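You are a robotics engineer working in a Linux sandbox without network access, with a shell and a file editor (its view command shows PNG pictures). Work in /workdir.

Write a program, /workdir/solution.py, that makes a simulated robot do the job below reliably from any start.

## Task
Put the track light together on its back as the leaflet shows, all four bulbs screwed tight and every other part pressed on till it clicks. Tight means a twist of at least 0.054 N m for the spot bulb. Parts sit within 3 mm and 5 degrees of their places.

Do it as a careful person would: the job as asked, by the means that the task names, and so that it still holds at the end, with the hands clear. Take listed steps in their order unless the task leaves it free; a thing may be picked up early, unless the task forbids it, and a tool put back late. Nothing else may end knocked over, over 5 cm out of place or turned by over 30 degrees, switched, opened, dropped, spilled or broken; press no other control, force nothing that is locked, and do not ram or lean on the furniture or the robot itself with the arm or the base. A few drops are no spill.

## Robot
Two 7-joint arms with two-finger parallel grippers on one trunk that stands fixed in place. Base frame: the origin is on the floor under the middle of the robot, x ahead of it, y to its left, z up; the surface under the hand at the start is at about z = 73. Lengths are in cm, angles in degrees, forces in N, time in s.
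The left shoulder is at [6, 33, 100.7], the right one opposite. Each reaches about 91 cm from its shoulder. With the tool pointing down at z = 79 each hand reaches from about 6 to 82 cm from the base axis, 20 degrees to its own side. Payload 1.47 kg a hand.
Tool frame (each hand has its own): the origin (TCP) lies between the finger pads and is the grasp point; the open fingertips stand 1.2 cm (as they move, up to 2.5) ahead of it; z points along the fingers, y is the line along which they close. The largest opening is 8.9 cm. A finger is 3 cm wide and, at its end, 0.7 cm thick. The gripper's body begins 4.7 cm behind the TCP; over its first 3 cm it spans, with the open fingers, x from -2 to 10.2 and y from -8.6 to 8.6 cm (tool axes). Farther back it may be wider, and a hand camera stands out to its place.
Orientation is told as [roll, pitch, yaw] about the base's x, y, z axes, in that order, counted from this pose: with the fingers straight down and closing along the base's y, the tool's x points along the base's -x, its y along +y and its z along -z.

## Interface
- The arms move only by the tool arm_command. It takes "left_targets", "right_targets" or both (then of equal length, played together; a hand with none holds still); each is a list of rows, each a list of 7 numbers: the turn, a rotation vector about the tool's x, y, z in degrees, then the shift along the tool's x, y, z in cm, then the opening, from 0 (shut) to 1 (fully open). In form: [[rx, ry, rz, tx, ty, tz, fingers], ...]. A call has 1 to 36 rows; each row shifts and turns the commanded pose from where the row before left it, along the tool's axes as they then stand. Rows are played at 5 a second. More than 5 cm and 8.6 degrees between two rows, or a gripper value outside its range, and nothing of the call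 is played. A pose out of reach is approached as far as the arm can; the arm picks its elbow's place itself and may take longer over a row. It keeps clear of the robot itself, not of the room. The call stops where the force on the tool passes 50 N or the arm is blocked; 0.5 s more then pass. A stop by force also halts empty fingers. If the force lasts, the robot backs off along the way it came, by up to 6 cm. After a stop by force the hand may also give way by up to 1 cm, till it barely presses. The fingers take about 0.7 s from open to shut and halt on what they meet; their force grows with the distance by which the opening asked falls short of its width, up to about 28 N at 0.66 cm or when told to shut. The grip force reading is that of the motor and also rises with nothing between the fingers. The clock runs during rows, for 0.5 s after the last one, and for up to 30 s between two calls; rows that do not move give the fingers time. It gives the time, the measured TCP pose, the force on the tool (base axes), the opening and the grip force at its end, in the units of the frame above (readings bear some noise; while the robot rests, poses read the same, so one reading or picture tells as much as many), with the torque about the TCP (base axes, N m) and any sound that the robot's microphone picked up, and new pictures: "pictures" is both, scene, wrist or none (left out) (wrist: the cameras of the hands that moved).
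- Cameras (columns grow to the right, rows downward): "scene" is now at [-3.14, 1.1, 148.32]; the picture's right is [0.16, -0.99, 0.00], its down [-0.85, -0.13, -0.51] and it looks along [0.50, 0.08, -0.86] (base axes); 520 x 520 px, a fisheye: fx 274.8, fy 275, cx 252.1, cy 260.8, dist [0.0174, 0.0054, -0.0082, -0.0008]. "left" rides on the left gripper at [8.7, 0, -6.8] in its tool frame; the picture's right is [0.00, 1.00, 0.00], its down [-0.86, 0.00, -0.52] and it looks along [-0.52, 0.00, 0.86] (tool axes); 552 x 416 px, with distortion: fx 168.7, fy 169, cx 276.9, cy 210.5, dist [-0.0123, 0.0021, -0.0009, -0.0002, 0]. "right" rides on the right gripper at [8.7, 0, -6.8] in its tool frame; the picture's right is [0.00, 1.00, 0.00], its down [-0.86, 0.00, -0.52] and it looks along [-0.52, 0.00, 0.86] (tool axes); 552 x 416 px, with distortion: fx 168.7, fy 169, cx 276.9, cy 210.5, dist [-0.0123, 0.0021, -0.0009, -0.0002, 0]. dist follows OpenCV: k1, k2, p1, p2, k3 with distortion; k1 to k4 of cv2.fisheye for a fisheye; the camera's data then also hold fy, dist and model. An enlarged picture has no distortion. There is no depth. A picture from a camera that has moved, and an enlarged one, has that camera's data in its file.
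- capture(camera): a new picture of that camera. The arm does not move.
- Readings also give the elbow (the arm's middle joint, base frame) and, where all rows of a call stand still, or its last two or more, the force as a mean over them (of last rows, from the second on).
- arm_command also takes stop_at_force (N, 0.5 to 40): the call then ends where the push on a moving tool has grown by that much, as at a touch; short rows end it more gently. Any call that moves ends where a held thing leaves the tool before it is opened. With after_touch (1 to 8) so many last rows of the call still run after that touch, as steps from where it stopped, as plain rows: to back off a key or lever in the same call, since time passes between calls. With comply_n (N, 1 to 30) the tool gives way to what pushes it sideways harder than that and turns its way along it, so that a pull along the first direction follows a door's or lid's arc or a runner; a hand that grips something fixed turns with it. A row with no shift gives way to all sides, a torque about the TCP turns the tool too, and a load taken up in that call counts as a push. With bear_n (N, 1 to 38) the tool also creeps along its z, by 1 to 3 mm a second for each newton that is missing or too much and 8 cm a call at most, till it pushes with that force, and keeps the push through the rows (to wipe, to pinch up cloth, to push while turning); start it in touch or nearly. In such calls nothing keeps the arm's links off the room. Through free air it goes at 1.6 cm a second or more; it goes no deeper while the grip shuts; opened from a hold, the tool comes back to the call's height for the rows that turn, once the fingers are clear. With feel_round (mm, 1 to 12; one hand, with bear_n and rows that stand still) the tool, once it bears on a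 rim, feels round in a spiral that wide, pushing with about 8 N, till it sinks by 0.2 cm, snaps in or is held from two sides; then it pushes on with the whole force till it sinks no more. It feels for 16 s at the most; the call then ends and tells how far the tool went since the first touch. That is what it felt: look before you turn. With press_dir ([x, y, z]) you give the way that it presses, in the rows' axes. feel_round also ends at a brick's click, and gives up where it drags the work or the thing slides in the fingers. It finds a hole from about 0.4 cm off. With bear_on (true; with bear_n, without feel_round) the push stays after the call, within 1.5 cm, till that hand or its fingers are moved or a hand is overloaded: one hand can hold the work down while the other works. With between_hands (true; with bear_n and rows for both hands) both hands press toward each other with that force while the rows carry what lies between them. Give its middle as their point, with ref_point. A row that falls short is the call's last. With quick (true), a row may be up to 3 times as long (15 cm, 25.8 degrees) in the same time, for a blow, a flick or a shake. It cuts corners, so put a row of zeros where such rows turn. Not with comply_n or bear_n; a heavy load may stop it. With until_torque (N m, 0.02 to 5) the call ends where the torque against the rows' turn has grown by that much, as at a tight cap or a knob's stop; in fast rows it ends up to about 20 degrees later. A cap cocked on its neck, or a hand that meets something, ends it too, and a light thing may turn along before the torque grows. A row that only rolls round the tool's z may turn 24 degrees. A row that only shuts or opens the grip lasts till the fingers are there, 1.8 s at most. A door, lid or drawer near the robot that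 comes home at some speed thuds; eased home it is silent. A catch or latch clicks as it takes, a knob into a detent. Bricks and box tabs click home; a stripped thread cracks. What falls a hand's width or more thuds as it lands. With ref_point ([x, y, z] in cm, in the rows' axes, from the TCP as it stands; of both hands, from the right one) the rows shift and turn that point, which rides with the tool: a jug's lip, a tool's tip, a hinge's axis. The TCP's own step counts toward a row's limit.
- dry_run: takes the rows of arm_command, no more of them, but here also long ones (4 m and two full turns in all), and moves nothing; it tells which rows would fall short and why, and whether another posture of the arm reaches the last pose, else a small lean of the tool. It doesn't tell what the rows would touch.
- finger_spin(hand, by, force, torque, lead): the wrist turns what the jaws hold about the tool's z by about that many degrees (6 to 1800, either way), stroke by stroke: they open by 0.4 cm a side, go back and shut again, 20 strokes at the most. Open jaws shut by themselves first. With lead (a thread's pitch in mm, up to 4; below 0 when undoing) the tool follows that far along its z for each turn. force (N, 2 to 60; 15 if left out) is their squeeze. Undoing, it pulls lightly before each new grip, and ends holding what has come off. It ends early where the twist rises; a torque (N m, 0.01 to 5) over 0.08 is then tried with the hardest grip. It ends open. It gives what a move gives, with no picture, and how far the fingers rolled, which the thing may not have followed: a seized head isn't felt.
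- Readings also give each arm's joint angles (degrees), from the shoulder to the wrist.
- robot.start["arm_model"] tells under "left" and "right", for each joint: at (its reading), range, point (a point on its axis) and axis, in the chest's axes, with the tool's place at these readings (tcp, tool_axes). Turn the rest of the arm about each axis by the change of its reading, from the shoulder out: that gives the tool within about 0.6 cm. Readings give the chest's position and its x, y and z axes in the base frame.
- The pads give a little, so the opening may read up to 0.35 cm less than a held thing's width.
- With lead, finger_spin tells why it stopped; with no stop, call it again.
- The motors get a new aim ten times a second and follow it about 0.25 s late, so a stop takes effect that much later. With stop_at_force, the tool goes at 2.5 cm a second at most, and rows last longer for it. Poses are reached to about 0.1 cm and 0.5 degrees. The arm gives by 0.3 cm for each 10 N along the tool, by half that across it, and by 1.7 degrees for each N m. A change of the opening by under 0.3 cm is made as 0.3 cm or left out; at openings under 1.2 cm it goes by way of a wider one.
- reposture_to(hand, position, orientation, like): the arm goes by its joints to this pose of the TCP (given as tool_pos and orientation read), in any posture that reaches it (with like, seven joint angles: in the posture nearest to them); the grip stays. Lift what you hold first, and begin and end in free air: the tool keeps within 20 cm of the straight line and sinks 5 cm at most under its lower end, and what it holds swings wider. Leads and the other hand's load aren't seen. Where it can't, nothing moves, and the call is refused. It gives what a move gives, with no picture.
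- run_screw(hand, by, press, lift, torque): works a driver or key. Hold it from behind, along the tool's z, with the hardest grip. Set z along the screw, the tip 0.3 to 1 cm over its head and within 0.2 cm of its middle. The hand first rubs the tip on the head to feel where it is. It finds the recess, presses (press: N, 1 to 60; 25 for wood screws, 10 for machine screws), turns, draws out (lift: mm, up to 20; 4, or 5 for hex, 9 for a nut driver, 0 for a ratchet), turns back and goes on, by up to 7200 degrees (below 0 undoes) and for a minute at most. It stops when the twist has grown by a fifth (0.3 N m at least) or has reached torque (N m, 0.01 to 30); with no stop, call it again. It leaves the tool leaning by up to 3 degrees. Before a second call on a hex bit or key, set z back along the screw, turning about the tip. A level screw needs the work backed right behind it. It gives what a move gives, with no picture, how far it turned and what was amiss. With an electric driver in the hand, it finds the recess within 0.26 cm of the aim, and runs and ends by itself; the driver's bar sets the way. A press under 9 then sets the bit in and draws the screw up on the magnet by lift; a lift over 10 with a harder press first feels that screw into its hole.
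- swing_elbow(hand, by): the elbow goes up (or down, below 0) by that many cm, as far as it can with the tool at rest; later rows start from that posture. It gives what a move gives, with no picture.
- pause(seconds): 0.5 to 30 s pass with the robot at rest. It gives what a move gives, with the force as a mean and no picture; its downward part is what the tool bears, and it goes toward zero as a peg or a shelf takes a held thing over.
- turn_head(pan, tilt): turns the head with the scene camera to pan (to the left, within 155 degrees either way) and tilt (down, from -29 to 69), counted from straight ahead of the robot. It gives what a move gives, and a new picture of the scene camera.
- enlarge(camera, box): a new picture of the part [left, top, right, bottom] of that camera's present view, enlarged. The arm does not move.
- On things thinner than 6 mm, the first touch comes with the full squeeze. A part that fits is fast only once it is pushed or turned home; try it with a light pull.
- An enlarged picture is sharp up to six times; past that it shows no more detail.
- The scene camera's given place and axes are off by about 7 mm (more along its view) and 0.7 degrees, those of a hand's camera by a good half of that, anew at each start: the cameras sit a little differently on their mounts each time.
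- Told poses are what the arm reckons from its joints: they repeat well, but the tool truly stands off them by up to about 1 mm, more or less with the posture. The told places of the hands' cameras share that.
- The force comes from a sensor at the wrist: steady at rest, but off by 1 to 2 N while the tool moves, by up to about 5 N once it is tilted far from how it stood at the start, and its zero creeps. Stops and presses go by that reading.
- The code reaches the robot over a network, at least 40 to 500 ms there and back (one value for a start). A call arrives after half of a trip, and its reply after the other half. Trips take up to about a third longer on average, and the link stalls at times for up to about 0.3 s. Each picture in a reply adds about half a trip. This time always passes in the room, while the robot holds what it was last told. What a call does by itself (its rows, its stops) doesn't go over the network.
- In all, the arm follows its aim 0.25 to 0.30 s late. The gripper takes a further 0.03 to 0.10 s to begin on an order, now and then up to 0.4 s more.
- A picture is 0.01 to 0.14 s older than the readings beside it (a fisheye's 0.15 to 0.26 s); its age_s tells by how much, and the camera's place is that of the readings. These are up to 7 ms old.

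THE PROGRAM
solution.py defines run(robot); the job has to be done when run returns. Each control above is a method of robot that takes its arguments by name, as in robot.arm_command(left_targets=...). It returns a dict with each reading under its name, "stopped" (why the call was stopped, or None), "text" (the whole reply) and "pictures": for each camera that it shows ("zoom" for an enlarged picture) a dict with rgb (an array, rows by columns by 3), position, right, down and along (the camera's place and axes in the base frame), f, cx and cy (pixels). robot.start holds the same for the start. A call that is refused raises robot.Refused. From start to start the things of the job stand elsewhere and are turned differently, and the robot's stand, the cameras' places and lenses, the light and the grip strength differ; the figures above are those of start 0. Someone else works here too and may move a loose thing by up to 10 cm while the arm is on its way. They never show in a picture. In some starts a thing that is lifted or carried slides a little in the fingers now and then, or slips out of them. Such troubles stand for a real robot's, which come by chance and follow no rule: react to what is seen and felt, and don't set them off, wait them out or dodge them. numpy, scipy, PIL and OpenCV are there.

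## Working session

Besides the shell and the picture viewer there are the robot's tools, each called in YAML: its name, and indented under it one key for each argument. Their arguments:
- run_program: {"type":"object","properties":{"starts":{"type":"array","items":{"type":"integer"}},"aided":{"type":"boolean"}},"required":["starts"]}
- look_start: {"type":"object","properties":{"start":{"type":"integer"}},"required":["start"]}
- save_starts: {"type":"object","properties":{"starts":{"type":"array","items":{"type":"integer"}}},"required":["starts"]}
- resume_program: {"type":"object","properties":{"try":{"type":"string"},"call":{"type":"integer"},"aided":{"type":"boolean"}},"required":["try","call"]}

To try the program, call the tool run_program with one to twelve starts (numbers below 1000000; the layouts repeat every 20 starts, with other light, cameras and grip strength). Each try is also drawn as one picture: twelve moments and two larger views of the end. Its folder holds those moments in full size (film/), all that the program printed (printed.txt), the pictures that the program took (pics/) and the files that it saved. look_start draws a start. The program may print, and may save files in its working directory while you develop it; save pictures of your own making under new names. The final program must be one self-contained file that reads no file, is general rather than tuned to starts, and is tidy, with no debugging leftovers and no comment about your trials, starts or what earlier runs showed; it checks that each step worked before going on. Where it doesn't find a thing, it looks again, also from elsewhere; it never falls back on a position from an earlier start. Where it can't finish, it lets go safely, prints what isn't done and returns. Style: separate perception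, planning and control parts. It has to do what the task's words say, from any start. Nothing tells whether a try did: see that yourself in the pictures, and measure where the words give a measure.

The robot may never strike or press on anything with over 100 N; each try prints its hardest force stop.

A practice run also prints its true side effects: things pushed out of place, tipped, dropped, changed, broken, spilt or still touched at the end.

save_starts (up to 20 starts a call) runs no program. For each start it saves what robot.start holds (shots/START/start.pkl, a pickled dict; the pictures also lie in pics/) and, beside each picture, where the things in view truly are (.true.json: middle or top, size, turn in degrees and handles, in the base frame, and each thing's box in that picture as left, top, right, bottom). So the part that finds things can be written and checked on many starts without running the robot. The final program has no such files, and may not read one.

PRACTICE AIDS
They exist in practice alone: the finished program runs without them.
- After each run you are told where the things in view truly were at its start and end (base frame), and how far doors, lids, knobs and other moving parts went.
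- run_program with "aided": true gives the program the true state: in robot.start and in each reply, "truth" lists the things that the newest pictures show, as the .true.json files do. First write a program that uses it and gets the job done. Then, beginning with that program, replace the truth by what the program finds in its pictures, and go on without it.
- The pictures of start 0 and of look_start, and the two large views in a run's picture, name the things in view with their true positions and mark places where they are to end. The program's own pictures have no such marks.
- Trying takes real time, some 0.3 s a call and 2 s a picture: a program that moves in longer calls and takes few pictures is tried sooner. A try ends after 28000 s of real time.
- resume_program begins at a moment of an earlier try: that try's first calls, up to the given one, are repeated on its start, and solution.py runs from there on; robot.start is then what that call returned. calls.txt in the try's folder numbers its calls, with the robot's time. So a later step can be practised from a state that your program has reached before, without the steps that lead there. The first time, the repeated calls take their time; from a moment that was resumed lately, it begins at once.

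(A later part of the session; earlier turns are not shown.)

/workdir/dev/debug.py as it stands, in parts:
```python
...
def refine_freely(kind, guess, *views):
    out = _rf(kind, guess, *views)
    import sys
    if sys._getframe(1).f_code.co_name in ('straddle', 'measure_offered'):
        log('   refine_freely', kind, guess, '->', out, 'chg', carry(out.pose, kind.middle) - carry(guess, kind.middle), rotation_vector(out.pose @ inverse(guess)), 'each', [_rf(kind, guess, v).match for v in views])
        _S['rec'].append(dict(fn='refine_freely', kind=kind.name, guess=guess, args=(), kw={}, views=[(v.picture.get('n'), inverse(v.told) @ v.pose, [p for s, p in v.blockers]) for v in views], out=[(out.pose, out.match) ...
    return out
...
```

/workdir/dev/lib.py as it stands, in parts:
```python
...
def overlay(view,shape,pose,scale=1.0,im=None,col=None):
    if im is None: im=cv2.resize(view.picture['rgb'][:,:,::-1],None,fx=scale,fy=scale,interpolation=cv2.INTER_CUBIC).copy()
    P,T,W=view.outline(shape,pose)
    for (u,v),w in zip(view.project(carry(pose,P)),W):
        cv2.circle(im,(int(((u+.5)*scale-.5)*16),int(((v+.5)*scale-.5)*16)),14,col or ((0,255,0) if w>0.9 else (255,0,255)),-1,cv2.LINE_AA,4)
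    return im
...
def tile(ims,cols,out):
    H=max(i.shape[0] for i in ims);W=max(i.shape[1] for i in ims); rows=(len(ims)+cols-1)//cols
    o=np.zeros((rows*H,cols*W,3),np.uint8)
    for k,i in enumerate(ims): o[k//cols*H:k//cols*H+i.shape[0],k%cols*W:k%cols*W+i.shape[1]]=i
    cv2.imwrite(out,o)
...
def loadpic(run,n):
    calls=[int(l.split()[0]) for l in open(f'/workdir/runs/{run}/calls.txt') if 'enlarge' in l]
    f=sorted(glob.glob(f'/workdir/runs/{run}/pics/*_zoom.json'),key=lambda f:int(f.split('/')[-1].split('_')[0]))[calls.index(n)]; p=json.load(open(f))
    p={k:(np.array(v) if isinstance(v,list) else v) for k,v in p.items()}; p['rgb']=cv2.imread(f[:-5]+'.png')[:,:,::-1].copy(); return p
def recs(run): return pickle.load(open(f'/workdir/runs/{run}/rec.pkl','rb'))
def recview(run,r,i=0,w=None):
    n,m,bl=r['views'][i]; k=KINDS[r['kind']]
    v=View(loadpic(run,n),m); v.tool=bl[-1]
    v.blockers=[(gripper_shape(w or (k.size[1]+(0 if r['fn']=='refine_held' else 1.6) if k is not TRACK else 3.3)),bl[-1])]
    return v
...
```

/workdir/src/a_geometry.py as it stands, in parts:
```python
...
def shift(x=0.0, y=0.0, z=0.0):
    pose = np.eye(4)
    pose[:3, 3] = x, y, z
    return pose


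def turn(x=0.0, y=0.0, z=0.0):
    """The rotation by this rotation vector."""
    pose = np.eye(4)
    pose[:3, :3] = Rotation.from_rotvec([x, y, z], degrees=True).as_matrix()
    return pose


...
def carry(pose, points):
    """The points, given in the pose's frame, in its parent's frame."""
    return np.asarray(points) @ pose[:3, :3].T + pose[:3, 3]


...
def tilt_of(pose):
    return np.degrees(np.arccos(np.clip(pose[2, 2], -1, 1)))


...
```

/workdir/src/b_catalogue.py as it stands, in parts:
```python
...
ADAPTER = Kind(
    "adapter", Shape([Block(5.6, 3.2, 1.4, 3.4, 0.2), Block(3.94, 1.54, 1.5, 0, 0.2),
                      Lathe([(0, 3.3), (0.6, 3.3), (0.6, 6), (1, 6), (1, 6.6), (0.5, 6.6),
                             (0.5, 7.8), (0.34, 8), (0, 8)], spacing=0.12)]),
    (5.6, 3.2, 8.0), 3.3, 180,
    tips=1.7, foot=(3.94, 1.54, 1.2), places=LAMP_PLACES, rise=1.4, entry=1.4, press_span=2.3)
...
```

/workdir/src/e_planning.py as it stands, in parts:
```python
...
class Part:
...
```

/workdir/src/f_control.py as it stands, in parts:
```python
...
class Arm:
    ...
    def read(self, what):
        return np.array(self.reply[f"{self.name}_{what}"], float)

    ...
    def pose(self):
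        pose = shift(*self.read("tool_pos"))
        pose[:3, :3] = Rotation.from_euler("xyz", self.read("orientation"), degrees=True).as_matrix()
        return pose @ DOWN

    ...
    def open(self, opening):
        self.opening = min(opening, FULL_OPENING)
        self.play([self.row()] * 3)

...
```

```bash
cd /workdir && awk '$1>=780 && $1<=826' runs/026_start9/log.txt | cut -c1-420
```

```text
 783.9 #386    . l repo 0  (42.98 30.03 104.95) (0.10 -0.20 90.20) F (0.10 -0.10 -0.10) T (0.02 0.02 0.00) w 5.40 q (8 -20 -2 124 -1 76 -84)
 783.9 #386 >>> put_down
 787.4 #387    . l arm_ 10  (45.32 15.48 88.31) (-0.10 0.10 89.70) F (0.10 0.20 0.00) T (-0.03 0.02 -0.01) w 5.40 q (15 -1 8 133 0 47 -66)
 791.4 #388    . l arm_ 7 {'stop_at_force': 10} (45.38 15.59 81.16) (-0.10 0.10 90.20) F (0.20 0.00 -0.10) T (0.00 0.02 -0.01) w 5.40 q (15 7 8 136 -1 35 -64)
 793.3 #389    . l arm_ 11 {'stop_at_force': 4} (45.46 15.57 80.34) (-0.10 0.10 90.20) F (0.00 0.00 0.70) T (0.00 0.01 0.00) w 5.40 q (15 8 8 136 -2 34 -64) stopped in row 6 (left hand): the force on the tool changed by as much as was asked; the commanded pose now lies on the row's line, as far along as the tool got
 795.0 #390    . l arm_ 3  (45.46 15.57 80.34) (-0.10 0.10 90.20) F (0.10 0.10 0.70) T (-0.02 0.01 0.00) w 6.96 q (15 8 8 136 -2 34 -64)
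 796.7 #391    . l arm_ 5  (45.42 15.56 84.01) (0.20 -0.30 90.10) F (0.10 0.20 0.60) T (-0.02 0.02 -0.01) w 6.96 q (15 4 8 134 -1 41 -65)
 799.6 #392    . l arm_ 11  (42.89 30.01 104.96) (-0.10 -0.20 90.10) F (0.00 0.10 0.70) T (-0.03 0.00 0.00) w 6.96 q (7 -21 -2 124 -1 76 -84)
 799.6 #392 ===== install holder<45.46 15.59 74.76 y-92.8 t0.0,0.0> -12.00
 803.3 #393    . r arm_ 15  (45.42 15.55 85.68) (-0.10 0.10 -90.10) F (-0.90 0.90 -0.40) T (-0.14 -0.13 0.01) w 7.20 q (36 37 19 84 -13 60 -31)
 805.7 #394    . r arm_ 5 {'stop_at_force': 10} (45.56 15.60 82.57) (-0.10 0.10 -90.00) F (-1.00 0.90 -0.10) T (-0.14 -0.13 0.00) w 7.20 q (36 40 19 85 -14 56 -30)
 805.7 #395    find_upright holder -> (<45.36 15.46 74.68 y-0.0 t-0.0,-0.0> m=0.82)
 805.7 #395    refine_standing holder -> <45.36 15.46 74.68 y-92.8 t0.0,-0.0> m=0.82 chg [-0.11 -0.13 -0.08]
 805.7 #395    refine_standing holder -> <45.36 15.46 74.67 y-0.0 t-0.0,-0.0> m=0.82 chg [-0.00 -0.00 -0.01]
 805.7 #395    find_again holder -> <45.36 15.46 74.68 y-92.8 t0.0,-0.0> m=0.82
 807.2 #396    . r arm_ 1  (45.32 15.45 82.55) (0.00 -0.40 -89.50) F (-0.90 1.00 -0.50) T (-0.17 -0.12 0.00) w 7.20 q (36 40 18 85 -14 56 -30)
 809.7 #397    . r arm_ 9 {'stop_at_force': 10} (45.33 15.42 78.64) (0.00 -0.40 -89.50) F (-0.90 1.10 0.00) T (-0.18 -0.12 0.01) w 7.20 q (37 43 18 86 -16 52 -30)
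 809.7 #398    refine_standing holder -> <45.33 15.44 74.67 y-92.8 t-0.0,-0.0> m=0.86 chg [-0.03 -0.02 -0.01]
 809.7 #398 < straddle holder<45.33 15.44 74.67 y-92.8 t-0.0,-0.0> grip<45.36 15.46 78.64 y-89.9 t0.0,0.0> 5.60/7.20 -> True
 812.6 #399    . r arm_ 8  (45.35 15.42 78.72) (0.10 -0.40 -89.60) F (-1.10 1.10 -0.20) T (-0.17 -0.16 0.00) w 5.52 q (37 43 18 86 -16 52 -30)
 814.1 #400    . r arm_ 21  (45.26 15.39 86.32) (0.00 -0.40 -89.60) F (-1.10 1.10 -0.80) T (-0.18 -0.15 0.01) w 5.52 q (36 37 19 84 -13 61 -31) right hand out of reach, approached as far as the arm can: row 4 (row 4: the arm would meet the other arm; short by 2.4 cm and 0.0 degrees)
 814.1 #401    refine_held holder -> <45.15 15.41 82.27 y-92.8 t-0.0,-0.0> m=0.85 chg [-0.08 -0.01 0.02]
 814.1 #402    refine_standing adapter -> <66.79 -9.29 76.08 y90.4 t-0.3,0.1> m=0.10 chg [0.94 0.98 -0.02]
 814.1 #402 PRINT holder: the adapter isn't seen where it should be
 814.1 #402 >>> put_down
 816.7 #403    . r arm_ 5  (45.27 15.39 86.30) (0.10 -0.40 -89.60) F (-1.10 1.00 -0.80) T (-0.16 -0.14 0.01) w 5.52 q (36 37 19 84 -13 61 -31) right hand out of reach, approached as far as the arm can: row 1 (row 1: the arm would meet the other arm; short by 1.0 cm and 0.0 degrees)
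 820.2 #404    . r arm_ 7 {'stop_at_force': 10} (45.39 15.48 80.22) (0.10 -0.40 -89.60) F (-1.10 1.00 -0.80) T (-0.17 -0.15 0.01) w 5.52 q (36 42 18 86 -15 54 -30)
 823.0 #405    . r arm_ 11 {'stop_at_force': 4} (45.43 15.48 78.72) (0.10 -0.40 -89.60) F (-1.00 1.00 -0.10) T (-0.17 -0.11 0.02) w 5.52 q (37 43 18 86 -16 52 -30) stopped in row 10 (right hand): the force on the tool changed by as much as was asked; the commanded pose now lies on the row's line, as far along as the tool got
 824.7 #406    . r arm_ 3  (45.43 15.48 78.72) (0.00 -0.40 -89.60) F (-1.10 1.10 -0.20) T (-0.17 -0.15 0.01) w 7.13 q (37 43 18 86 -16 52 -30)
```

```bash
cd /workdir && grep -h "out of reach" runs/0{19,22,24,25,26}_start*/log.txt | sed 's/.*\(left\|right\) hand out of reach/\1/' | sed 's/row [0-9]*/row/g; s/rows [0-9, -]*/rows/' | cut -c1-200 | sort | uniq -c | sort -rn | head -40; echo; grep -c "out of reach" runs/0{19,22,24,25,26}_start*/log.txt | grep -v ':0'
```

```text
      2 left, approached as far as the arm can: row (row: the arm is stretched; short by 0.0 cm and 8.0 degrees)
      2 left, approached as far as the arm can: row (row: joint 3, 5, 6 at its end (1 is at the shoulder); short by 1.7 cm and 0.0 degrees)
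      1 right, approached as far as the arm can: row (row: the arm would meet the other arm; short by 2.4 cm and 0.0 degrees)
      1 right, approached as far as the arm can: row (row: the arm would meet the other arm; short by 1.0 cm and 0.0 degrees)
      1 right, approached as far as the arm can: row (row: the arm is stretched; short by 2.7 cm and 4.0 degrees)
      1 right, approached as far as the arm can: row (row: the arm is stretched; short by 0.0 cm and 5.0 degrees)
      1 left, approached as far as the arm can: row (row: the arm is stretched; short by 3.9 cm and 8.0 degrees)
      1 left, approached as far as the arm can: row (row: the arm is stretched; short by 1.7 cm and 8.0 degrees)
      1 left, approached as far as the arm can: row (row: the arm is stretched; short by 1.7 cm and 7.0 degrees)
      1 left, approached as far as the arm can: row (row: the arm is stretched; short by 0.7 cm and 1.0 degrees)
      1 left, approached as far as the arm can: row (row: joint 7 at its end (1 is at the shoulder); short by 0.6 cm and 2.0 degrees)
      1 left, approached as far as the arm can: row (row: joint 7 at its end (1 is at the shoulder); short by 0.5 cm and 1.0 degrees)
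      1 left, approached as far as the arm can: row (row: joint 6 at its end (1 is at the shoulder); short by 3.3 cm and 0.0 degrees)
      1 left, approached as far as the arm can: row (row: joint 6 at its end (1 is at the shoulder); short by 1.4 cm and 0.0 degrees)
      1 left, approached as far as the arm can: row (row: joint 6 at its end (1 is at the shoulder); short by 1.2 cm and 0.0 degrees)
      1 left, approached as far as the arm can: row (row: joint 3, 5, 6 at its end (1 is at the shoulder); short by 3.1 cm and 0.0 degrees)
      1 left, approached as far as the arm can: row (row: joint 3, 5, 6 at its end (1 is at the shoulder); short by 1.6 cm and 0.0 degrees)
      1 left, approached as far as the arm can: row (row: joint 3, 5, 6 at its end (1 is at the shoulder); short by 1.4 cm and 0.0 degrees)
      1 left, approached as far as the arm can: row (row: joint 1, 6 at its end (1 is at the shoulder); short by 3.5 cm and 0.0 degrees)
      1 left, approached as far as the arm can: row (row: joint 1, 6 at its end (1 is at the shoulder); short by 3.4 cm and 1.0 degrees)
      1 left, approached as far as the arm can: row (row: joint 1, 6 at its end (1 is at the shoulder); short by 2.4 cm and 0.0 degrees)
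      1 left, approached as far as the arm can: row (row: joint 1, 6 at its end (1 is at the shoulder); short by 1.9 cm and 0.0 degrees)
      1 left, approached as far as the arm can: row (row: joint 1, 6 at its end (1 is at the shoulder); short by 1.8 cm and 0.0 degrees)
      1 left, approached as far as the arm can: row (row: joint 1, 6 at its end (1 is at the shoulder); short by 1.6 cm and 0.0 degrees)
      1 left, approached as far as the arm can: row (row: joint 1, 6 at its end (1 is at the shoulder); short by 1.3 cm and 0.0 degrees)
      1 left, approached as far as the arm can: row (row: joint 1, 6 at its end (1 is at the shoulder); short by 0.9 cm and 0.0 degrees)
      1 left, approached as far as the arm can: row (row: joint 1, 3, 5, 6 at its end (1 is at the shoulder); short by 2.0 cm and 0.0 degrees)
      1 left, approached as far as the arm can: row (row: joint 1, 3, 5, 6 at its end (1 is at the shoulder); short by 1.6 cm and 0.0 degrees)

runs/022_start40/log.txt:2
runs/025_start22/log.txt:2
runs/025_start3/log.txt:18
runs/025_start30/log.txt:2
runs/026_start20/log.txt:2
runs/026_start30/log.txt:2
runs/026_start9/log.txt:2
```

```bash
cd /workdir && for s in 0 20; do echo == $s; cat runs/026_start$s/printed.txt; grep -v '   \. ' runs/026_start$s/log.txt | cut -c1-300 | grep -A14 '>>> search' | tail -60 | head -40; done
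```

```text
== 0
126 TEST end stop p
158 end stop: toppled
164 end stop: it isn't where it was
1053 TEST bulb r
1084 bulb: toppled
1090 bulb: it isn't where it was
1685 Given up: one bulb is nowhere to be seen
1701 Not done: 4 x bulb, 4 x shade
cpu 786 []
 163.9 #94 >>> search end stop
 169.5 #98    find_anyhow end stop [70.76 39.27 74.80] 3 -> (([70.65 40.15 75.30] [0.45 -0.05 0.89] 0.67) ([71.23 40.08 76.19] [-0.62 -0.10 0.78] 0.65) ([71.20 40.11 76.20] [-0.61 -0.05 0.79] 0.64) ([71.21 40.08 76.16] [-0.61 -0.15 0.78] 0.61) ([70.83 40.15 76.07] [-0.01 0.04 -1.00] 0.60))
 181.3 #102    find_anyhow end stop [71.23 40.08 74.80] 1 -> (([70.85 40.14 76.18] [-0.07 -0.03 -1.00] 0.51) ([71.18 39.95 75.89] [-0.41 -0.09 0.91] 0.44) ([70.55 39.93 76.18] [0.35 -0.06 0.93] 0.41) ([71.10 40.06 75.80] [-0.50 -0.04 0.86] 0.40) ([70.95 40.05 75.46] [0.06 -0.02 1.00] 0.38))
 187.2 #106    find_anyhow end stop [70.76 39.27 73.00] 3 -> (([70.66 40.16 75.22] [0.44 -0.07 0.90] 0.69) ([70.28 40.27 74.76] [0.72 -0.08 0.69] 0.65) ([70.28 40.26 74.75] [0.72 -0.07 0.69] 0.65) ([71.56 40.27 74.64] [-0.81 -0.08 0.58] 0.64) ([70.85 40.23 74.83] [-0.01 -0.09 1.00] 0.63))
 198.3 #110    find_anyhow end stop [72.08 43.96 73.00] 1 -> (([70.82 40.13 74.88] [0.01 0.00 1.00] 0.59) ([70.85 40.14 74.89] [-0.37 -0.01 0.93] 0.54) ([70.40 40.13 74.90] [0.35 0.01 0.94] 0.44) ([70.90 40.25 74.90] [0.99 0.02 -0.14] 0.43) ([71.36 40.20 74.88] [-0.38 -0.05 0.92] 0.41))
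 204.9 #114    find_anyhow end stop [68.86 37.34 74.80] 3 -> (([70.61 40.16 75.40] [0.45 -0.08 0.89] 0.60) ([71.19 40.05 76.22] [-0.59 -0.11 0.80] 0.58) ([70.49 40.06 76.37] [0.73 -0.09 0.67] 0.54) ([71.08 40.02 76.46] [-0.83 -0.06 0.55] 0.53) ([70.94 40.30 75.82] [-0.04 -0.27 0.96] 0.51))
 216.6 #118    find_anyhow end stop [68.86 37.34 73.00] 3 -> (([70.73 40.58 74.35] [-0.03 -0.27 0.96] 0.67) ([70.40 40.52 74.22] [0.46 -0.18 0.87] 0.65) ([70.41 40.46 74.25] [0.46 -0.13 0.88] 0.65) ([70.40 40.38 74.81] [0.68 -0.11 0.73] 0.62) ([71.23 40.39 74.11] [-0.15 -0.05 0.99] 0.61))
 228.6 #122    find_anyhow end stop [58.16 37.34 74.80] 3 -> (([66.17 32.27 76.00] [-0.00 1.00 -0.04] 0.46) ([65.02 32.02 76.11] [0.48 -0.01 0.88] 0.37) ([65.21 32.03 76.28] [-0.04 -0.94 0.35] 0.36) ([65.31 32.01 76.06] [-1.00 0.04 -0.02] 0.36) ([68.58 40.12 75.73] [0.84 0.02 0.54] 0.36))
 239.3 #126    find_anyhow end stop [65.02 32.02 74.80] 1 -> (([65.28 31.25 76.40] [0.18 -0.00 0.98] 0.30) ([65.74 32.00 76.43] [-0.25 -0.07 -0.97] 0.29) ([65.19 31.55 76.04] [0.10 -0.32 0.94] 0.28) ([65.85 32.06 76.28] [-0.13 -0.05 -0.99] 0.24) ([66.13 31.66 76.09] [-0.01 0.86 0.51] 0.21))
 245.8 #130    find_anyhow end stop [58.16 37.34 73.00] 3 -> (([66.65 32.52 74.52] [-0.43 -0.06 0.90] 0.40) ([65.67 32.44 74.64] [0.10 0.01 0.99] 0.38) ([65.52 32.52 74.54] [0.43 -0.07 0.90] 0.36) ([66.42 32.46 74.21] [-0.76 -0.03 0.65] 0.36) ([66.13 32.42 73.76] [-0.00 1.00 -0.04] 0.34))
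 259.2 #134    find_anyhow end stop [68.86 19.38 74.80] 3 -> (([62.57 10.25 76.33] [0.01 -0.43 0.90] 0.29) ([74.91 29.64 75.74] [-1.00 -0.00 -0.06] 0.27) ([74.86 30.21 75.63] [-1.00 0.02 -0.09] 0.24) ([74.85 29.91 76.12] [-1.00 -0.01 -0.06] 0.22) ([74.90 29.59 76.24] [-1.00 -0.05 -0.02] 0.22))
 271.1 #138    find_anyhow end stop [68.86 19.38 73.00] 3 -> (([74.89 29.12 74.41] [0.05 -0.12 0.99] 0.26) ([74.90 28.37 74.36] [0.06 0.18 0.98] 0.26) ([72.33 30.23 74.10] [-0.35 -0.09 0.93] 0.25) ([74.87 29.11 74.54] [-0.03 -0.04 1.00] 0.25) ([72.33 30.22 74.11] [-0.35 -0.09 0.93] 0.25))
 283.8 #142    find_anyhow end stop [47.46 37.34 74.80] 3 -> (([36.49 31.25 75.98] [-0.82 -0.00 0.57] 0.33) ([53.51 27.60 75.77] [0.43 0.06 0.90] 0.33) ([37.14 31.29 76.08] [-0.47 0.03 0.88] 0.33) ([37.03 31.23 75.86] [-0.46 0.03 0.89] 0.33) ([36.81 31.21 76.63] [-0.01 -0.01 1.00] 0.29))
 297.9 #146    find_anyhow end stop [47.46 37.34 73.00] 3 -> (([53.91 27.74 74.30] [0.36 0.10 0.93] 0.43) ([36.89 31.18 74.55] [-0.99 -0.01 0.15] 0.35) ([54.13 27.90 74.62] [-0.09 0.04 1.00] 0.35) ([53.58 27.52 74.64] [0.01 -0.32 0.95] 0.35) ([42.44 44.17 73.87] [-0.06 0.00 1.00] 0.34))
 312.1 #150    find_anyhow end stop [36.89 31.18 73.00] 1 -> (([34.77 29.41 74.37] [-0.83 -0.03 0.55] 0.29) ([34.13 29.39 74.62] [-0.01 -0.04 1.00] 0.29) ([34.12 29.39 74.63] [-0.01 -0.04 1.00] 0.29) ([33.71 28.93 74.44] [-0.01 -0.03 1.00] 0.29) ([33.51 28.93 74.53] [0.42 -0.03 0.91] 0.27))
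--
1089.8 #518 >>> search bulb
1096.1 #522    find_anyhow bulb [45.60 -22.71 74.80] 3 -> (([45.37 -22.48 78.26] [0.06 -0.05 -1.00] 0.32) ([49.76 -23.88 77.79] [0.01 0.05 -1.00] 0.29) ([44.94 -24.85 76.67] [-0.26 -0.96 -0.11] 0.28) ([46.80 -23.50 76.78] [-0.84 0.53 0.00] 0.22) ([46.80 -23.50 76.85] [-0.84 0.55 0.01] 0.22))
1120.0 #526    find_anyhow bulb [45.60 -22.71 73.00] 3 -> (([45.43 -22.70 76.89] [-0.05 -0.11 -0.99] 0.39) ([49.86 -24.03 76.76] [0.05 -0.01 -1.00] 0.26) ([46.92 -23.60 75.54] [-0.92 0.39 -0.03] 0.23) ([43.87 -23.32 75.26] [0.99 0.10 -0.14] 0.22) ([46.79 -23.82 75.47] [-0.84 0.53 -0.04] 0.22))
1142.2 #530    find_anyhow bulb [47.46 -16.54 74.80] 3 -> (([49.88 -23.56 79.31] [0.07 -0.08 -0.99] 0.26) ([44.13 -24.38 77.23] [-0.63 -0.78 0.02] 0.24) ([44.19 -24.45 77.00] [-0.60 -0.80 -0.03] 0.23) ([44.44 -24.84 76.27] [-0.52 -0.85 0.04] 0.22) ([43.98 -25.05 76.00] [-0.50 -0.83 0.23] 0.21))
1163.1 #534    find_anyhow bulb [47.46 -16.54 73.00] 3 -> (([45.48 -22.66 75.88] [-0.12 -0.07 -0.99] 0.30) ([50.79 -24.49 76.51] [0.08 0.05 -1.00] 0.25) ([43.80 -23.21 75.54] [0.97 0.04 -0.23] 0.22) ([44.11 -23.81 74.26] [0.64 0.44 0.63] 0.21) ([44.21 -23.67 75.69] [0.95 0.31 -0.08] 0.21))
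1186.6 #538    find_anyhow bulb [47.46 -34.50 74.80] 3 -> (([48.36 -24.98 77.98] [0.35 0.11 0.93] 0.18) ([52.46 -33.41 78.26] [0.03 0.03 -1.00] 0.18) ([51.27 -24.54 78.50] [-0.41 0.01 0.91] 0.18) ([43.92 -23.89 76.51] [0.84 0.54 -0.07] 0.17) ([43.92 -23.85 76.50] [0.85 0.53 -0.05] 0.17))
1208.8 #542    find_anyhow bulb [47.46 -34.50 73.00] 3 -> (([44.90 -24.11 74.87] [0.06 1.00 -0.03] 0.20) ([52.78 -31.79 75.20] [-0.22 -0.96 -0.19] 0.19) ([45.14 -23.67 74.84] [0.02 0.95 0.32] 0.18) ([44.33 -23.95 75.66] [0.88 0.46 0.11] 0.18) ([53.04 -23.70 75.28] [-1.00 0.01 0.05] 0.18))
1229.3 #546    find_anyhow bulb [58.16 -16.54 74.80] 3 -> (([49.60 -23.88 78.51] [0.05 -0.04 -1.00] 0.34) ([49.33 -24.73 77.00] [0.85 0.52 -0.03] 0.24) ([49.68 -24.90 76.65] [0.75 0.64 0.16] 0.23) ([50.24 -24.40 77.16] [-0.76 -0.65 0.04] 0.22) ([47.61 -23.13 77.04] [-0.63 0.77 0.11] 0.21))
1253.3 #550    find_anyhow bulb [58.16 -34.50 74.80] 3 -> (([51.39 -23.86 78.08] [0.00 0.01 -1.00] 0.27) ([54.20 -37.42 76.92] [-0.00 -0.93 0.37] 0.24) ([65.72 -27.87 78.01] [0.08 -0.02 -1.00] 0.24) ([54.61 -37.43 76.94] [-0.00 -0.93 0.38] 0.23) ([53.94 -23.95 77.10] [-0.99 -0.16 -0.03] 0.21))
1272.2 #554    find_anyhow bulb [58.16 -34.50 73.00] 3 -> (([66.18 -28.68 74.43] [0.00 1.00 0.07] 0.22) ([51.36 -23.87 76.61] [-0.05 0.03 -1.00] 0.20) ([66.18 -27.94 76.45] [-0.04 -0.02 -1.00] 0.19) ([49.98 -24.45 74.92] [0.91 0.30 0.29] 0.18) ([49.83 -24.64 74.95] [0.88 0.46 -0.06] 0.17))
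1293.0 #558    find_anyhow bulb [68.86 -16.54 74.80] 3 -> (([69.91 -6.51 77.16] [1.00 -0.00 0.06] 0.22) ([69.88 -6.95 77.64] [1.00 -0.00 0.06] 0.21) ([69.94 -20.42 76.63] [1.00 0.01 0.05] 0.20) ([60.11 -21.48 76.96] [-0.98 -0.01 0.18] 0.20) ([69.97 -19.52 76.46] [1.00 -0.00 0.06] 0.19))
1314.4 #562    find_anyhow bulb [68.86 -16.54 73.00] 3 -> (([69.99 -6.51 75.44] [1.00 0.00 0.03] 0.20) ([69.99 -6.50 75.44] [1.00 0.00 0.03] 0.20) ([70.00 -19.81 75.25] [1.00 -0.00 0.03] 0.19) ([72.10 -24.77 74.76] [-0.08 -1.00 0.04] 0.18) ([70.00 -19.96 75.26] [1.00 0.00 0.04] 0.18))
1335.5 #566    find_anyhow bulb [47.46 1.42 74.80] 3 -> (([37.34 -6.31 77.90] [0.01 -0.85 0.52] 0.23) ([54.25 7.54 76.65] [-0.99 -0.11 0.11] 0.19) ([37.14 -6.92 77.26] [-0.10 -0.81 0.58] 0.18) ([37.20 0.44 77.00] [1.00 0.00 -0.05] 0.18) ([37.21 0.44 77.01] [1.00 0.00 -0.05] 0.18))
1357.2 #570    find_anyhow bulb [47.46 1.42 73.00] 3 -> (([52.66 8.16 76.40] [0.10 -0.07 -0.99] 0.21) ([37.14 0.43 76.00] [1.00 0.00 -0.06] 0.17) ([52.11 8.97 75.46] [0.36 -0.93 -0.10] 0.17) ([52.26 9.12 75.52] [0.28 -0.95 -0.10] 0.17) ([37.04 0.37 76.00] [1.00 -0.00 -0.01] 0.17))
1376.2 #574    find_anyhow bulb [68.86 -34.50 74.80] 3 -> (([66.12 -27.92 78.00] [-0.04 -0.01 -1.00] 0.29) ([65.69 -27.93 78.93] [0.05 -0.01 -1.00] 0.27) ([63.60 -37.57 76.70] [-0.00 -0.93 0.37] 0.19) ([58.63 -37.56 76.70] [-0.00 -0.93 0.37] 0.18) ([71.47 -37.31 76.73] [-0.08 -0.97 0.22] 0.17))
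== 20
240 TEST adapter R
270 adapter: toppled
274 adapter: it isn't where it was
1244 Given up: one adapter is nowhere to be seen
1277 Not done: 4 x adapter, 4 x holder, 4 x bulb, 4 x shade
cpu 1038 []
 274.3 #156 >>> search adapter
 281.8 #160    find_anyhow adapter [54.48 -22.30 74.81] 3 -> (([53.66 -12.35 77.60] [0.85 0.53 -0.02] 0.25) ([53.82 -20.60 78.45] [-0.05 0.80 0.60] 0.23) ([52.60 -15.45 77.38] [1.00 -0.01 -0.02] 0.23) ([55.14 -20.44 78.28] [0.04 0.77 0.64] 0.23) ([51.07 -17.89 78.13] [0.36 -0.08 0.93] 0.21))
 315.9 #164    find_anyhow adapter [54.48 -22.30 73.00] 3 -> (([54.87 -21.60 77.18] [0.04 -0.01 -1.00] 0.30) ([54.88 -21.60 77.17] [0.04 -0.01 -1.00] 0.30) ([54.47 -22.65 77.28] [-0.00 0.00 1.00] 0.26) ([54.46 -22.49 77.35] [-0.00 0.08 1.00] 0.25) ([54.07 -20.78 76.41] [-0.09 0.74 0.66] 0.22))
 349.8 #168    find_anyhow adapter [58.12 -16.65 74.81] 3 -> (([55.23 -21.70 78.35] [0.03 0.87 0.49] 0.25) ([54.31 -19.79 78.81] [-0.04 0.84 0.54] 0.24) ([55.29 -21.41 78.75] [0.07 0.82 0.57] 0.23) ([55.16 -20.40 78.62] [0.06 -0.39 0.92] 0.23) ([54.42 -21.50 78.20] [0.00 -0.06 1.00] 0.23))
 384.2 #172    find_anyhow adapter [47.38 -16.65 74.81] 3 -> (([51.85 -20.11 78.16] [0.06 0.06 -1.00] 0.31) ([52.67 -20.14 78.41] [0.04 0.01 -1.00] 0.29) ([50.86 -20.07 78.90] [-0.08 -0.04 -1.00] 0.26) ([54.27 -20.25 78.34] [-0.03 0.93 0.37] 0.24) ([54.28 -19.87 77.90] [-0.03 0.82 0.58] 0.24))
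 418.3 #176    find_anyhow adapter [47.38 -16.65 73.00] 3 -> (([51.65 -15.46 74.39] [0.01 1.00 -0.03] 0.30) ([53.92 -22.43 76.22] [-0.37 -0.03 0.93] 0.26) ([53.91 -22.07 76.71] [-0.41 -0.12 0.91] 0.26) ([54.07 -22.07 76.35] [0.02 -0.01 1.00] 0.25) ([54.10 -20.19 76.97] [-0.02 0.78 0.63] 0.24))
 452.7 #180    find_anyhow adapter [58.12 -34.61 74.81] 3 -> (([51.08 -43.73 78.54] [0.03 -0.23 0.97] 0.22) ([51.04 -43.54 79.00] [0.05 -0.23 0.97] 0.21) ([55.17 -23.95 78.78] [0.01 -0.39 0.92] 0.21) ([54.61 -23.96 78.40] [-0.05 -0.00 -1.00] 0.20) ([54.35 -24.12 78.58] [0.02 -0.98 0.18] 0.20))
 486.9 #184    find_anyhow adapter [58.12 -34.61 73.00] 3 -> (([64.53 -27.25 77.66] [-0.06 0.03 -1.00] 0.26) ([48.32 -43.11 76.69] [-0.15 0.44 0.89] 0.24) ([48.31 -43.11 76.69] [-0.15 0.44 0.89] 0.24) ([57.11 -38.39 76.83] [0.03 0.21 -0.98] 0.24) ([54.41 -24.14 76.85] [0.02 -0.85 0.53] 0.23))
 521.3 #188    find_anyhow adapter [47.38 -34.61 74.81] 3 -> (([37.27 -35.35 79.27] [0.02 0.03 -1.00] 0.24) ([53.83 -23.97 78.51] [-0.04 -0.04 -1.00] 0.23) ([38.99 -38.25 78.69] [0.00 -0.03 1.00] 0.20) ([54.31 -24.58 78.01] [-0.02 -0.80 0.61] 0.19) ([39.13 -33.72 78.03] [0.06 0.93 0.36] 0.19))
 555.4 #192    find_anyhow adapter [47.38 -34.61 73.00] 3 -> (([44.87 -38.34 76.92] [0.01 0.21 -0.98] 0.26) ([38.88 -38.03 77.38] [-0.01 0.05 1.00] 0.23) ([38.88 -38.03 77.38] [-0.01 0.05 1.00] 0.23) ([38.87 -38.07 77.36] [-0.01 -0.06 1.00] 0.22) ([43.11 -38.51 77.20] [-0.06 0.02 -1.00] 0.20))
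 589.9 #196    find_anyhow adapter [68.86 -16.65 74.81] 3 -> (([58.81 -20.23 78.26] [0.05 0.02 -1.00] 0.18) ([58.81 -20.53 78.26] [0.05 0.01 -1.00] 0.17) ([58.40 -22.58 76.61] [1.00 -0.02 -0.06] 0.15) ([59.36 -20.43 79.12] [0.07 -0.13 -0.99] 0.14) ([58.25 -19.83 78.88] [-0.01 0.85 0.53] 0.13))
 624.0 #200    find_anyhow adapter [68.86 -16.65 73.00] 3 -> (([57.94 -20.50 76.45] [0.01 0.13 -0.99] 0.18) ([58.43 -21.98 76.44] [0.77 -0.06 0.64] 0.18) ([58.43 -22.06 76.42] [0.77 0.03 0.64] 0.18) ([58.82 -20.26 77.75] [0.01 0.01 -1.00] 0.17) ([58.55 -22.29 76.39] [0.80 0.18 0.57] 0.16))
 658.4 #204    find_anyhow adapter [68.86 -34.61 74.81] 3 -> (([69.27 -37.86 78.47] [0.11 0.24 -0.96] 0.24) ([69.26 -37.86 78.47] [0.11 0.24 -0.96] 0.24) ([70.51 -37.76 78.71] [-0.00 0.24 -0.97] 0.23) ([70.64 -38.08 77.90] [0.07 0.82 0.57] 0.23) ([70.60 -38.22 77.54] [0.01 0.82 0.57] 0.23))
 692.5 #208    find_anyhow adapter [68.86 -34.61 73.00] 3 -> (([69.85 -38.23 77.12] [0.12 0.22 -0.97] 0.26) ([69.83 -38.25 77.11] [0.12 0.22 -0.97] 0.25) ([66.42 -28.10 77.14] [-0.02 -0.46 0.89] 0.22) ([70.72 -39.46 77.32] [0.04 0.38 0.92] 0.21) ([68.75 -38.92 76.91] [-0.26 -0.10 -0.96] 0.20))
 728.0 #212    find_anyhow adapter [58.12 1.31 74.81] 3 -> (([62.99 4.60 75.69] [0.98 -0.01 0.19] 0.45) ([59.73 8.89 77.76] [-1.00 0.00 -0.02] 0.25) ([62.20 4.66 77.55] [0.75 0.12 0.66] 0.25) ([60.10 0.94 78.75] [0.04 0.65 0.76] 0.24) ([68.14 9.71 78.45] [0.12 0.02 -0.99] 0.24))
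```

```bash
cd /workdir && cat > /tmp/s.py <<'E'
exec(open('dev/lib.py').read())
ims=[]
for run,ns in (('026_start0',(520,522)),('026_start20',(158,160))):
    for n in ns:
        p=loadpic(run,n); ims.append(cv2.resize(p['rgb'][:,:,::-1],(700,527)))
tile(ims,2,'/tmp/m.png')
E
python3 /tmp/s.py
```

```text
(no output)
```

View /tmp/m.png

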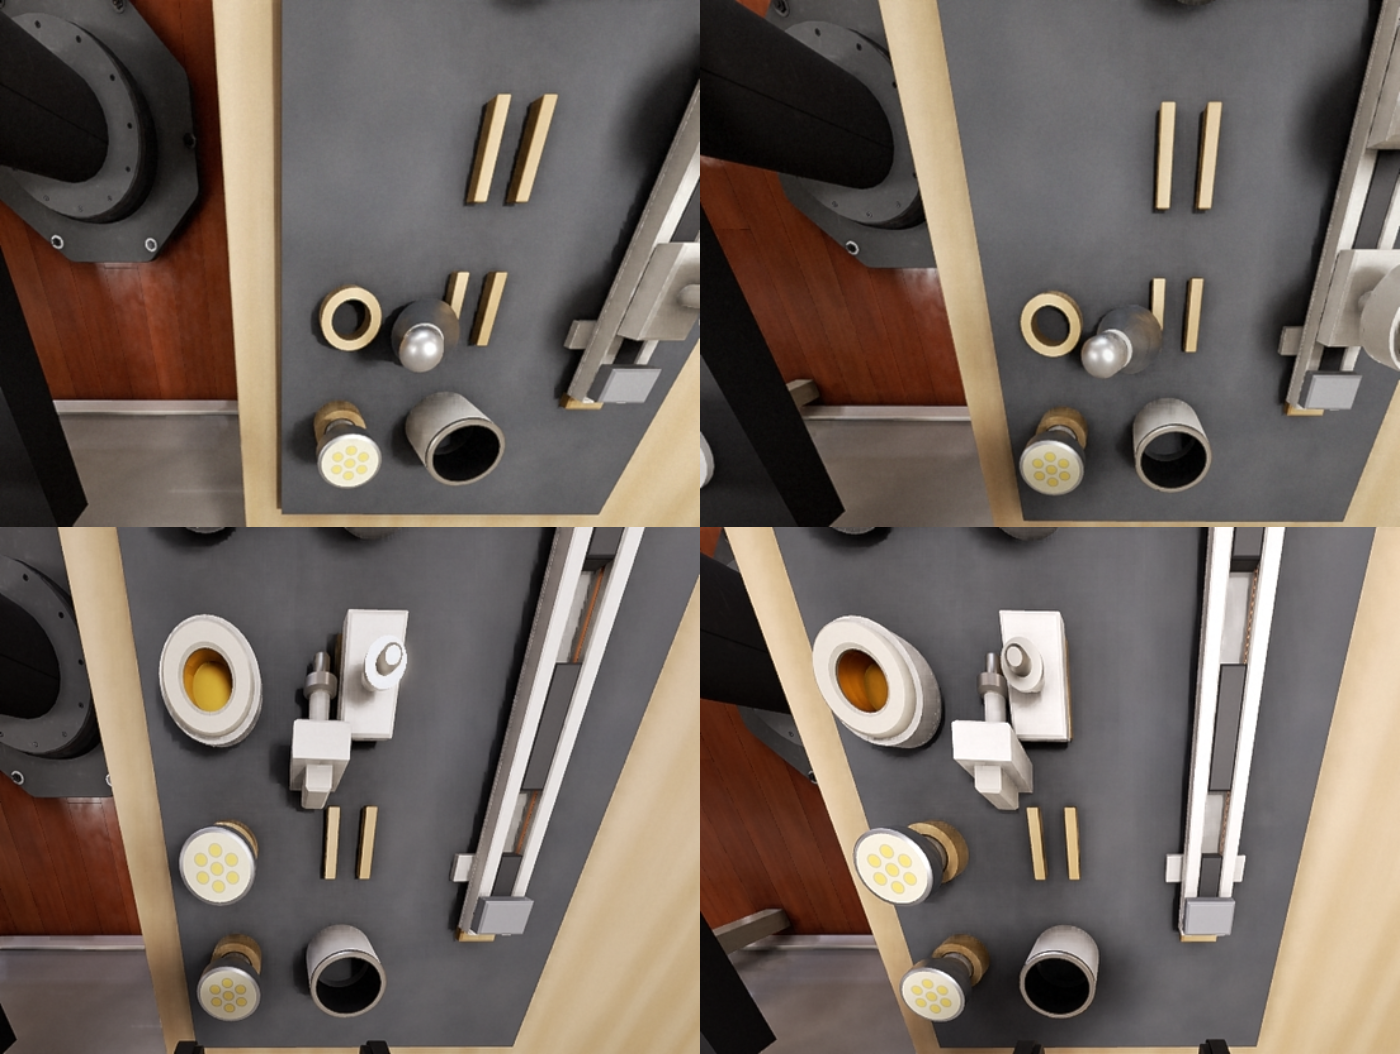

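```bash
cd /workdir && cat > /tmp/s.py <<'E'
exec(open('dev/lib.py').read())
run='026_start20'
r=[r for r in recs(run) if r['fn']=='find_anyhow'][0]
vs=[recview(run,r,i) for i in (0,1)]
res=[]
for tilt in (80,90,100,110,120):
  for yaw in (80,90,100):
    for dz in (-.4,0,.4):
        g=shift(51.8,-15.5,77.2+dz)@turn(z=yaw)@turn(y=tilt)@shift(*-ADAPTER.middle)
        f=refine_freely(ADAPTER,g,*vs); res.append(f)
res.sort(key=lambda f:-f.match)
for f in res[:4]: print(f.match,carry(f.pose,ADAPTER.middle),f.pose[:3,2],tilt_of(f.pose),Part(ADAPTER,f.pose).bottom)
tile([overlay(v,ADAPTER.shape,res[0].pose,1.3) for v in vs],2,'/tmp/m.png')
E
python3 /tmp/s.py
```

```text
0.7055783282830426 [ 51.73  -15.505  77.091] [ 0.032  0.949 -0.315] 108.36269845458878 74.68265208327102
0.7031683809579966 [ 51.73  -15.505  77.089] [ 0.033  0.949 -0.315] 108.36216302845298 74.68042310088907
0.7030159793959526 [ 51.73  -15.505  77.091] [ 0.033  0.949 -0.315] 108.34410481453443 74.68206016238672
0.7026581306983588 [ 51.73  -15.505  77.091] [ 0.033  0.949 -0.315] 108.36292686051264 74.68277031182978
```

```bash
cd /workdir && for s in 0 1 2 3 28 5 30 31 20 9; do echo == $s; grep -E 'find_anyhow .*\] 1 ->' runs/026_start$s/log.txt | cut -c1-120 | head -8;  done; grep -A3 'search bulb' runs/026_start28/log.txt | cut -c1-300
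```

```text
== 0
 181.3 #102    find_anyhow end stop [71.23 40.08 74.80] 1 -> (([70.85 40.14 76.18] [-0.07 -0.03 -1.00] 0.51) ([71.18 39.
 198.3 #110    find_anyhow end stop [72.08 43.96 73.00] 1 -> (([70.82 40.13 74.88] [0.01 0.00 1.00] 0.59) ([70.85 40.14 
 239.3 #126    find_anyhow end stop [65.02 32.02 74.80] 1 -> (([65.28 31.25 76.40] [0.18 -0.00 0.98] 0.30) ([65.74 32.00
 312.1 #150    find_anyhow end stop [36.89 31.18 73.00] 1 -> (([34.77 29.41 74.37] [-0.83 -0.03 0.55] 0.29) ([34.13 29.3
 346.1 #162    find_anyhow end stop [38.86 28.05 74.80] 1 -> (([37.46 26.72 76.12] [-0.13 0.02 0.99] 0.30) ([37.69 26.84
 396.6 #182    find_anyhow end stop [60.60 -1.47 74.80] 1 -> (([61.30 -2.57 76.56] [0.40 -0.06 0.91] 0.36) ([58.58 -1.48
 482.8 #211    find_anyhow end stop [53.11 -21.06 74.80] 1 -> (([54.55 -20.78 76.15] [0.01 -0.04 -1.00] 0.42) ([54.36 -2
 502.8 #219    find_anyhow end stop [38.92 -19.90 73.00] 1 -> (([41.89 -23.78 74.57] [0.16 0.01 0.99] 0.28) ([41.89 -23.
== 1
 240.1 #123    find_anyhow power connector [69.91 39.12 74.76] 1 -> (([70.10 39.18 75.94] [-0.00 -0.01 -1.00] 0.68) ([70
== 2
 305.9 #147    find_anyhow cover [67.76 -36.22 74.78] 1 -> (([67.79 -36.21 76.88] [0.00 -0.00 1.00] 0.65) ([67.79 -36.21
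1099.1 #471    find_anyhow shade [56.71 35.28 74.78] 1 -> (([56.70 35.31 77.53] [0.00 0.01 1.00] 0.66) ([56.71 35.33 77.
== 3
 363.7 #153    find_anyhow cover [70.36 38.29 74.81] 1 -> (([70.36 38.36 76.71] [0.00 0.00 -1.00] 0.77) ([70.36 38.36 76
== 28
 216.8 #92    find_anyhow end stop [60.48 -10.58 74.78] 1 -> (([60.44 -10.60 76.09] [0.02 0.00 -1.00] 0.62) ([60.44 -10.
1147.7 #458    find_anyhow bulb [45.51 -12.52 74.78] 1 -> (([45.49 -12.53 78.21] [0.00 0.00 -1.00] 0.62) ([49.20 -13.79 
== 5
 401.7 #202    find_anyhow adapter [60.60 25.61 74.80] 1 -> (([60.58 25.62 76.30] [0.69 0.73 0.00] 0.66) ([60.58 25.62 7
1351.4 #594    find_anyhow shade [45.52 8.51 74.80] 1 -> (([45.52 8.52 77.56] [-0.00 0.00 -1.00] 0.71) ([45.53 8.51 77.6
1386.9 #606    find_anyhow shade [45.64 -0.35 74.80] 1 -> (([45.72 -0.34 77.59] [-0.00 -0.00 1.00] 0.66) ([45.73 -0.33 7
== 30
 177.9 #102    find_anyhow end stop [68.58 39.26 74.81] 1 -> (([68.56 39.30 76.08] [-0.78 0.00 0.62] 0.72) ([68.56 39.30
 214.4 #122    find_anyhow end stop [68.61 39.26 74.81] 1 -> (([68.62 39.29 76.06] [-0.78 0.01 0.62] 0.70) ([68.62 39.30
== 31
 299.3 #130    find_anyhow power connector [60.10 -8.55 74.80] 1 -> (([60.10 -8.59 76.07] [0.01 -0.00 -1.00] 0.75) ([59.
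1072.4 #431    find_anyhow bulb [51.57 26.66 74.80] 1 -> (([51.52 26.68 77.26] [0.89 0.09 0.46] 0.66) ([51.52 26.68 77.2
1267.3 #488    find_anyhow bulb [46.40 15.94 74.80] 1 -> (([46.33 15.92 76.64] [-0.01 -0.98 0.21] 0.60) ([46.33 15.92 76
== 20
== 9
 421.9 #216    find_anyhow adapter [59.24 16.68 74.76] 1 -> (([59.19 16.72 76.14] [0.98 0.03 -0.19] 0.69) ([59.19 16.72 
 598.9 #291    find_anyhow holder [46.54 15.58 74.76] 1 -> (([46.53 15.62 77.58] [0.02 0.88 0.48] 0.77) ([46.53 15.62 77
1116.2 #450 >>> search bulb
1120.0 #451    . r arm_ 14  (40.44 -16.62 98.77) (0.00 -0.10 -90.10) F (0.50 -0.40 0.60) T (0.06 0.08 0.02) w 4.16 q (12 -18 11 131 3 66 -67)
1122.9 #453    . r arm_ 6  (50.52 -16.53 98.77) (0.10 0.40 -90.20) F (0.80 -0.80 0.90) T (0.12 0.12 0.01) w 4.16 q (10 0 10 113 0 66 -69)
1122.9 #454    find_anyhow bulb [45.48 -12.55 74.78] 3 -> (([45.51 -12.52 77.95] [0.00 0.00 -1.00] 0.59) ([44.05 -13.04 76.84] [0.92 0.34 0.21] 0.21) ([44.10 -12.43 77.90] [0.27 0.26 0.93] 0.20) ([44.01 -12.91 76.55] [0.95 0.24 0.22] 0.19) ([44.35 -23.02 75.83] [0.97 0.09 0.22] 0.19))
```

```bash
cd /workdir && grep -n -B1 -A12 'install bulb' runs/026_start22/log.txt | grep -v '   \. ' | cut -c1-200 | head -5; grep -E 'tighten|screw_home|inspect bulb|fing ' runs/026_start22/log.txt | cut -c1-330
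```

```text
403- 557.1 #292 < press_home <66.04 -10.33 82.72 y90.0 t0.0,0.0> -> True
404: 557.1 #292 ===== install bulb<45.55 -22.76 74.64 y29.6 t0.0,-0.0> -22.50
407- 564.5 #295    find_upright bulb -> (<45.59 -22.76 74.75 y29.8 t-0.0,0.0> m=0.77)
408- 564.5 #295    refine_standing bulb -> <45.59 -22.76 74.75 y29.8 t0.0,-0.0> m=0.77 chg [0.04 0.00 0.11]
409- 564.5 #295    refine_standing bulb -> <45.59 -22.76 74.75 y29.8 t-0.0,0.0> m=0.78 chg [0.00 0.01 0.01]
 637.6 #309    . r fing 0 {'by': 1080, 'force': 15, 'torque': 0.0594, 'lead': np.float64(3.4)} (65.95 -20.87 92.44) (-0.90 -0.10 155.70) F (0.00 -0.10 -0.60) T (0.02 0.02 -0.01) w 6.76 q (14 29 -3 84 2 66 33) fingers rolled: 688.0 strokes: 6 stopped: the twist at the wrist rose to the torque asked for
 656.9 #323 < tighten 4.60 0.08 -> 0.08
 660.8 #326 < inspect bulb<66.09 -20.85 84.84 y63.1 t0.2,-0.2> <66.03 -20.83 84.90 y90.0 t0.0,0.0> -> True [0.06 -0.02 -0.06]
 660.8 #326 < screw_home <66.03 -20.83 84.90 y90.0 t0.0,0.0> -> True
 747.1 #343    . r fing 0 {'by': 1080, 'force': 15, 'torque': 0.0594, 'lead': np.float64(3.4)} (65.91 -10.35 92.50) (-1.30 0.20 154.10) F (0.00 -0.50 -0.50) T (0.08 0.02 0.00) w 6.79 q (24 35 -5 75 4 68 44) fingers rolled: 704.0 strokes: 6 stopped: the twist at the wrist rose to the torque asked for
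 769.6 #359 < tighten 4.60 0.08 -> 0.08
 773.4 #362 < inspect bulb<66.10 -10.37 84.86 y53.9 t0.0,-0.7> <66.08 -10.32 84.90 y90.0 t0.0,0.0> -> True [0.02 -0.06 -0.05]
 773.4 #362 < screw_home <66.08 -10.32 84.90 y90.0 t0.0,0.0> -> True
 865.7 #380    . l fing 0 {'by': 1080, 'force': 15, 'torque': 0.0594, 'lead': np.float64(3.4)} (65.91 24.16 92.48) (0.60 -0.40 149.10) F (-0.30 0.60 -0.10) T (-0.07 -0.04 0.01) w 6.76 q (6 28 1 84 0 67 -22) fingers rolled: 698.0 strokes: 6 stopped: the twist at the wrist rose to the torque asked for
 880.7 #391 < tighten 4.60 0.08 -> 0.09
 884.5 #394 < inspect bulb<66.00 24.09 84.97 y9.3 t-0.1,-0.2> <65.97 24.17 84.99 y90.0 t0.0,0.0> -> True [0.03 -0.08 -0.01]
 884.5 #394 < screw_home <65.97 24.17 84.99 y90.0 t0.0,0.0> -> True
 978.2 #411    . l fing 0 {'by': 1080, 'force': 15, 'torque': 0.0594, 'lead': np.float64(3.4)} (65.98 13.68 92.78) (1.30 -0.30 155.50) F (-0.50 0.40 0.20) T (-0.06 -0.07 0.02) w 6.87 q (14 34 4 75 -1 70 -6) fingers rolled: 692.0 strokes: 7 stopped: the twist at the wrist rose to the torque asked for
 993.3 #422 < tighten 4.60 0.08 -> 0.08
 997.1 #425 < inspect bulb<66.02 13.58 85.00 y16.0 t0.4,-0.4> <65.98 13.68 85.00 y90.0 t0.0,0.0> -> True [0.04 -0.10 -0.01]
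 997.1 #425 < screw_home <65.98 13.68 85.00 y90.0 t0.0,0.0> -> True
```

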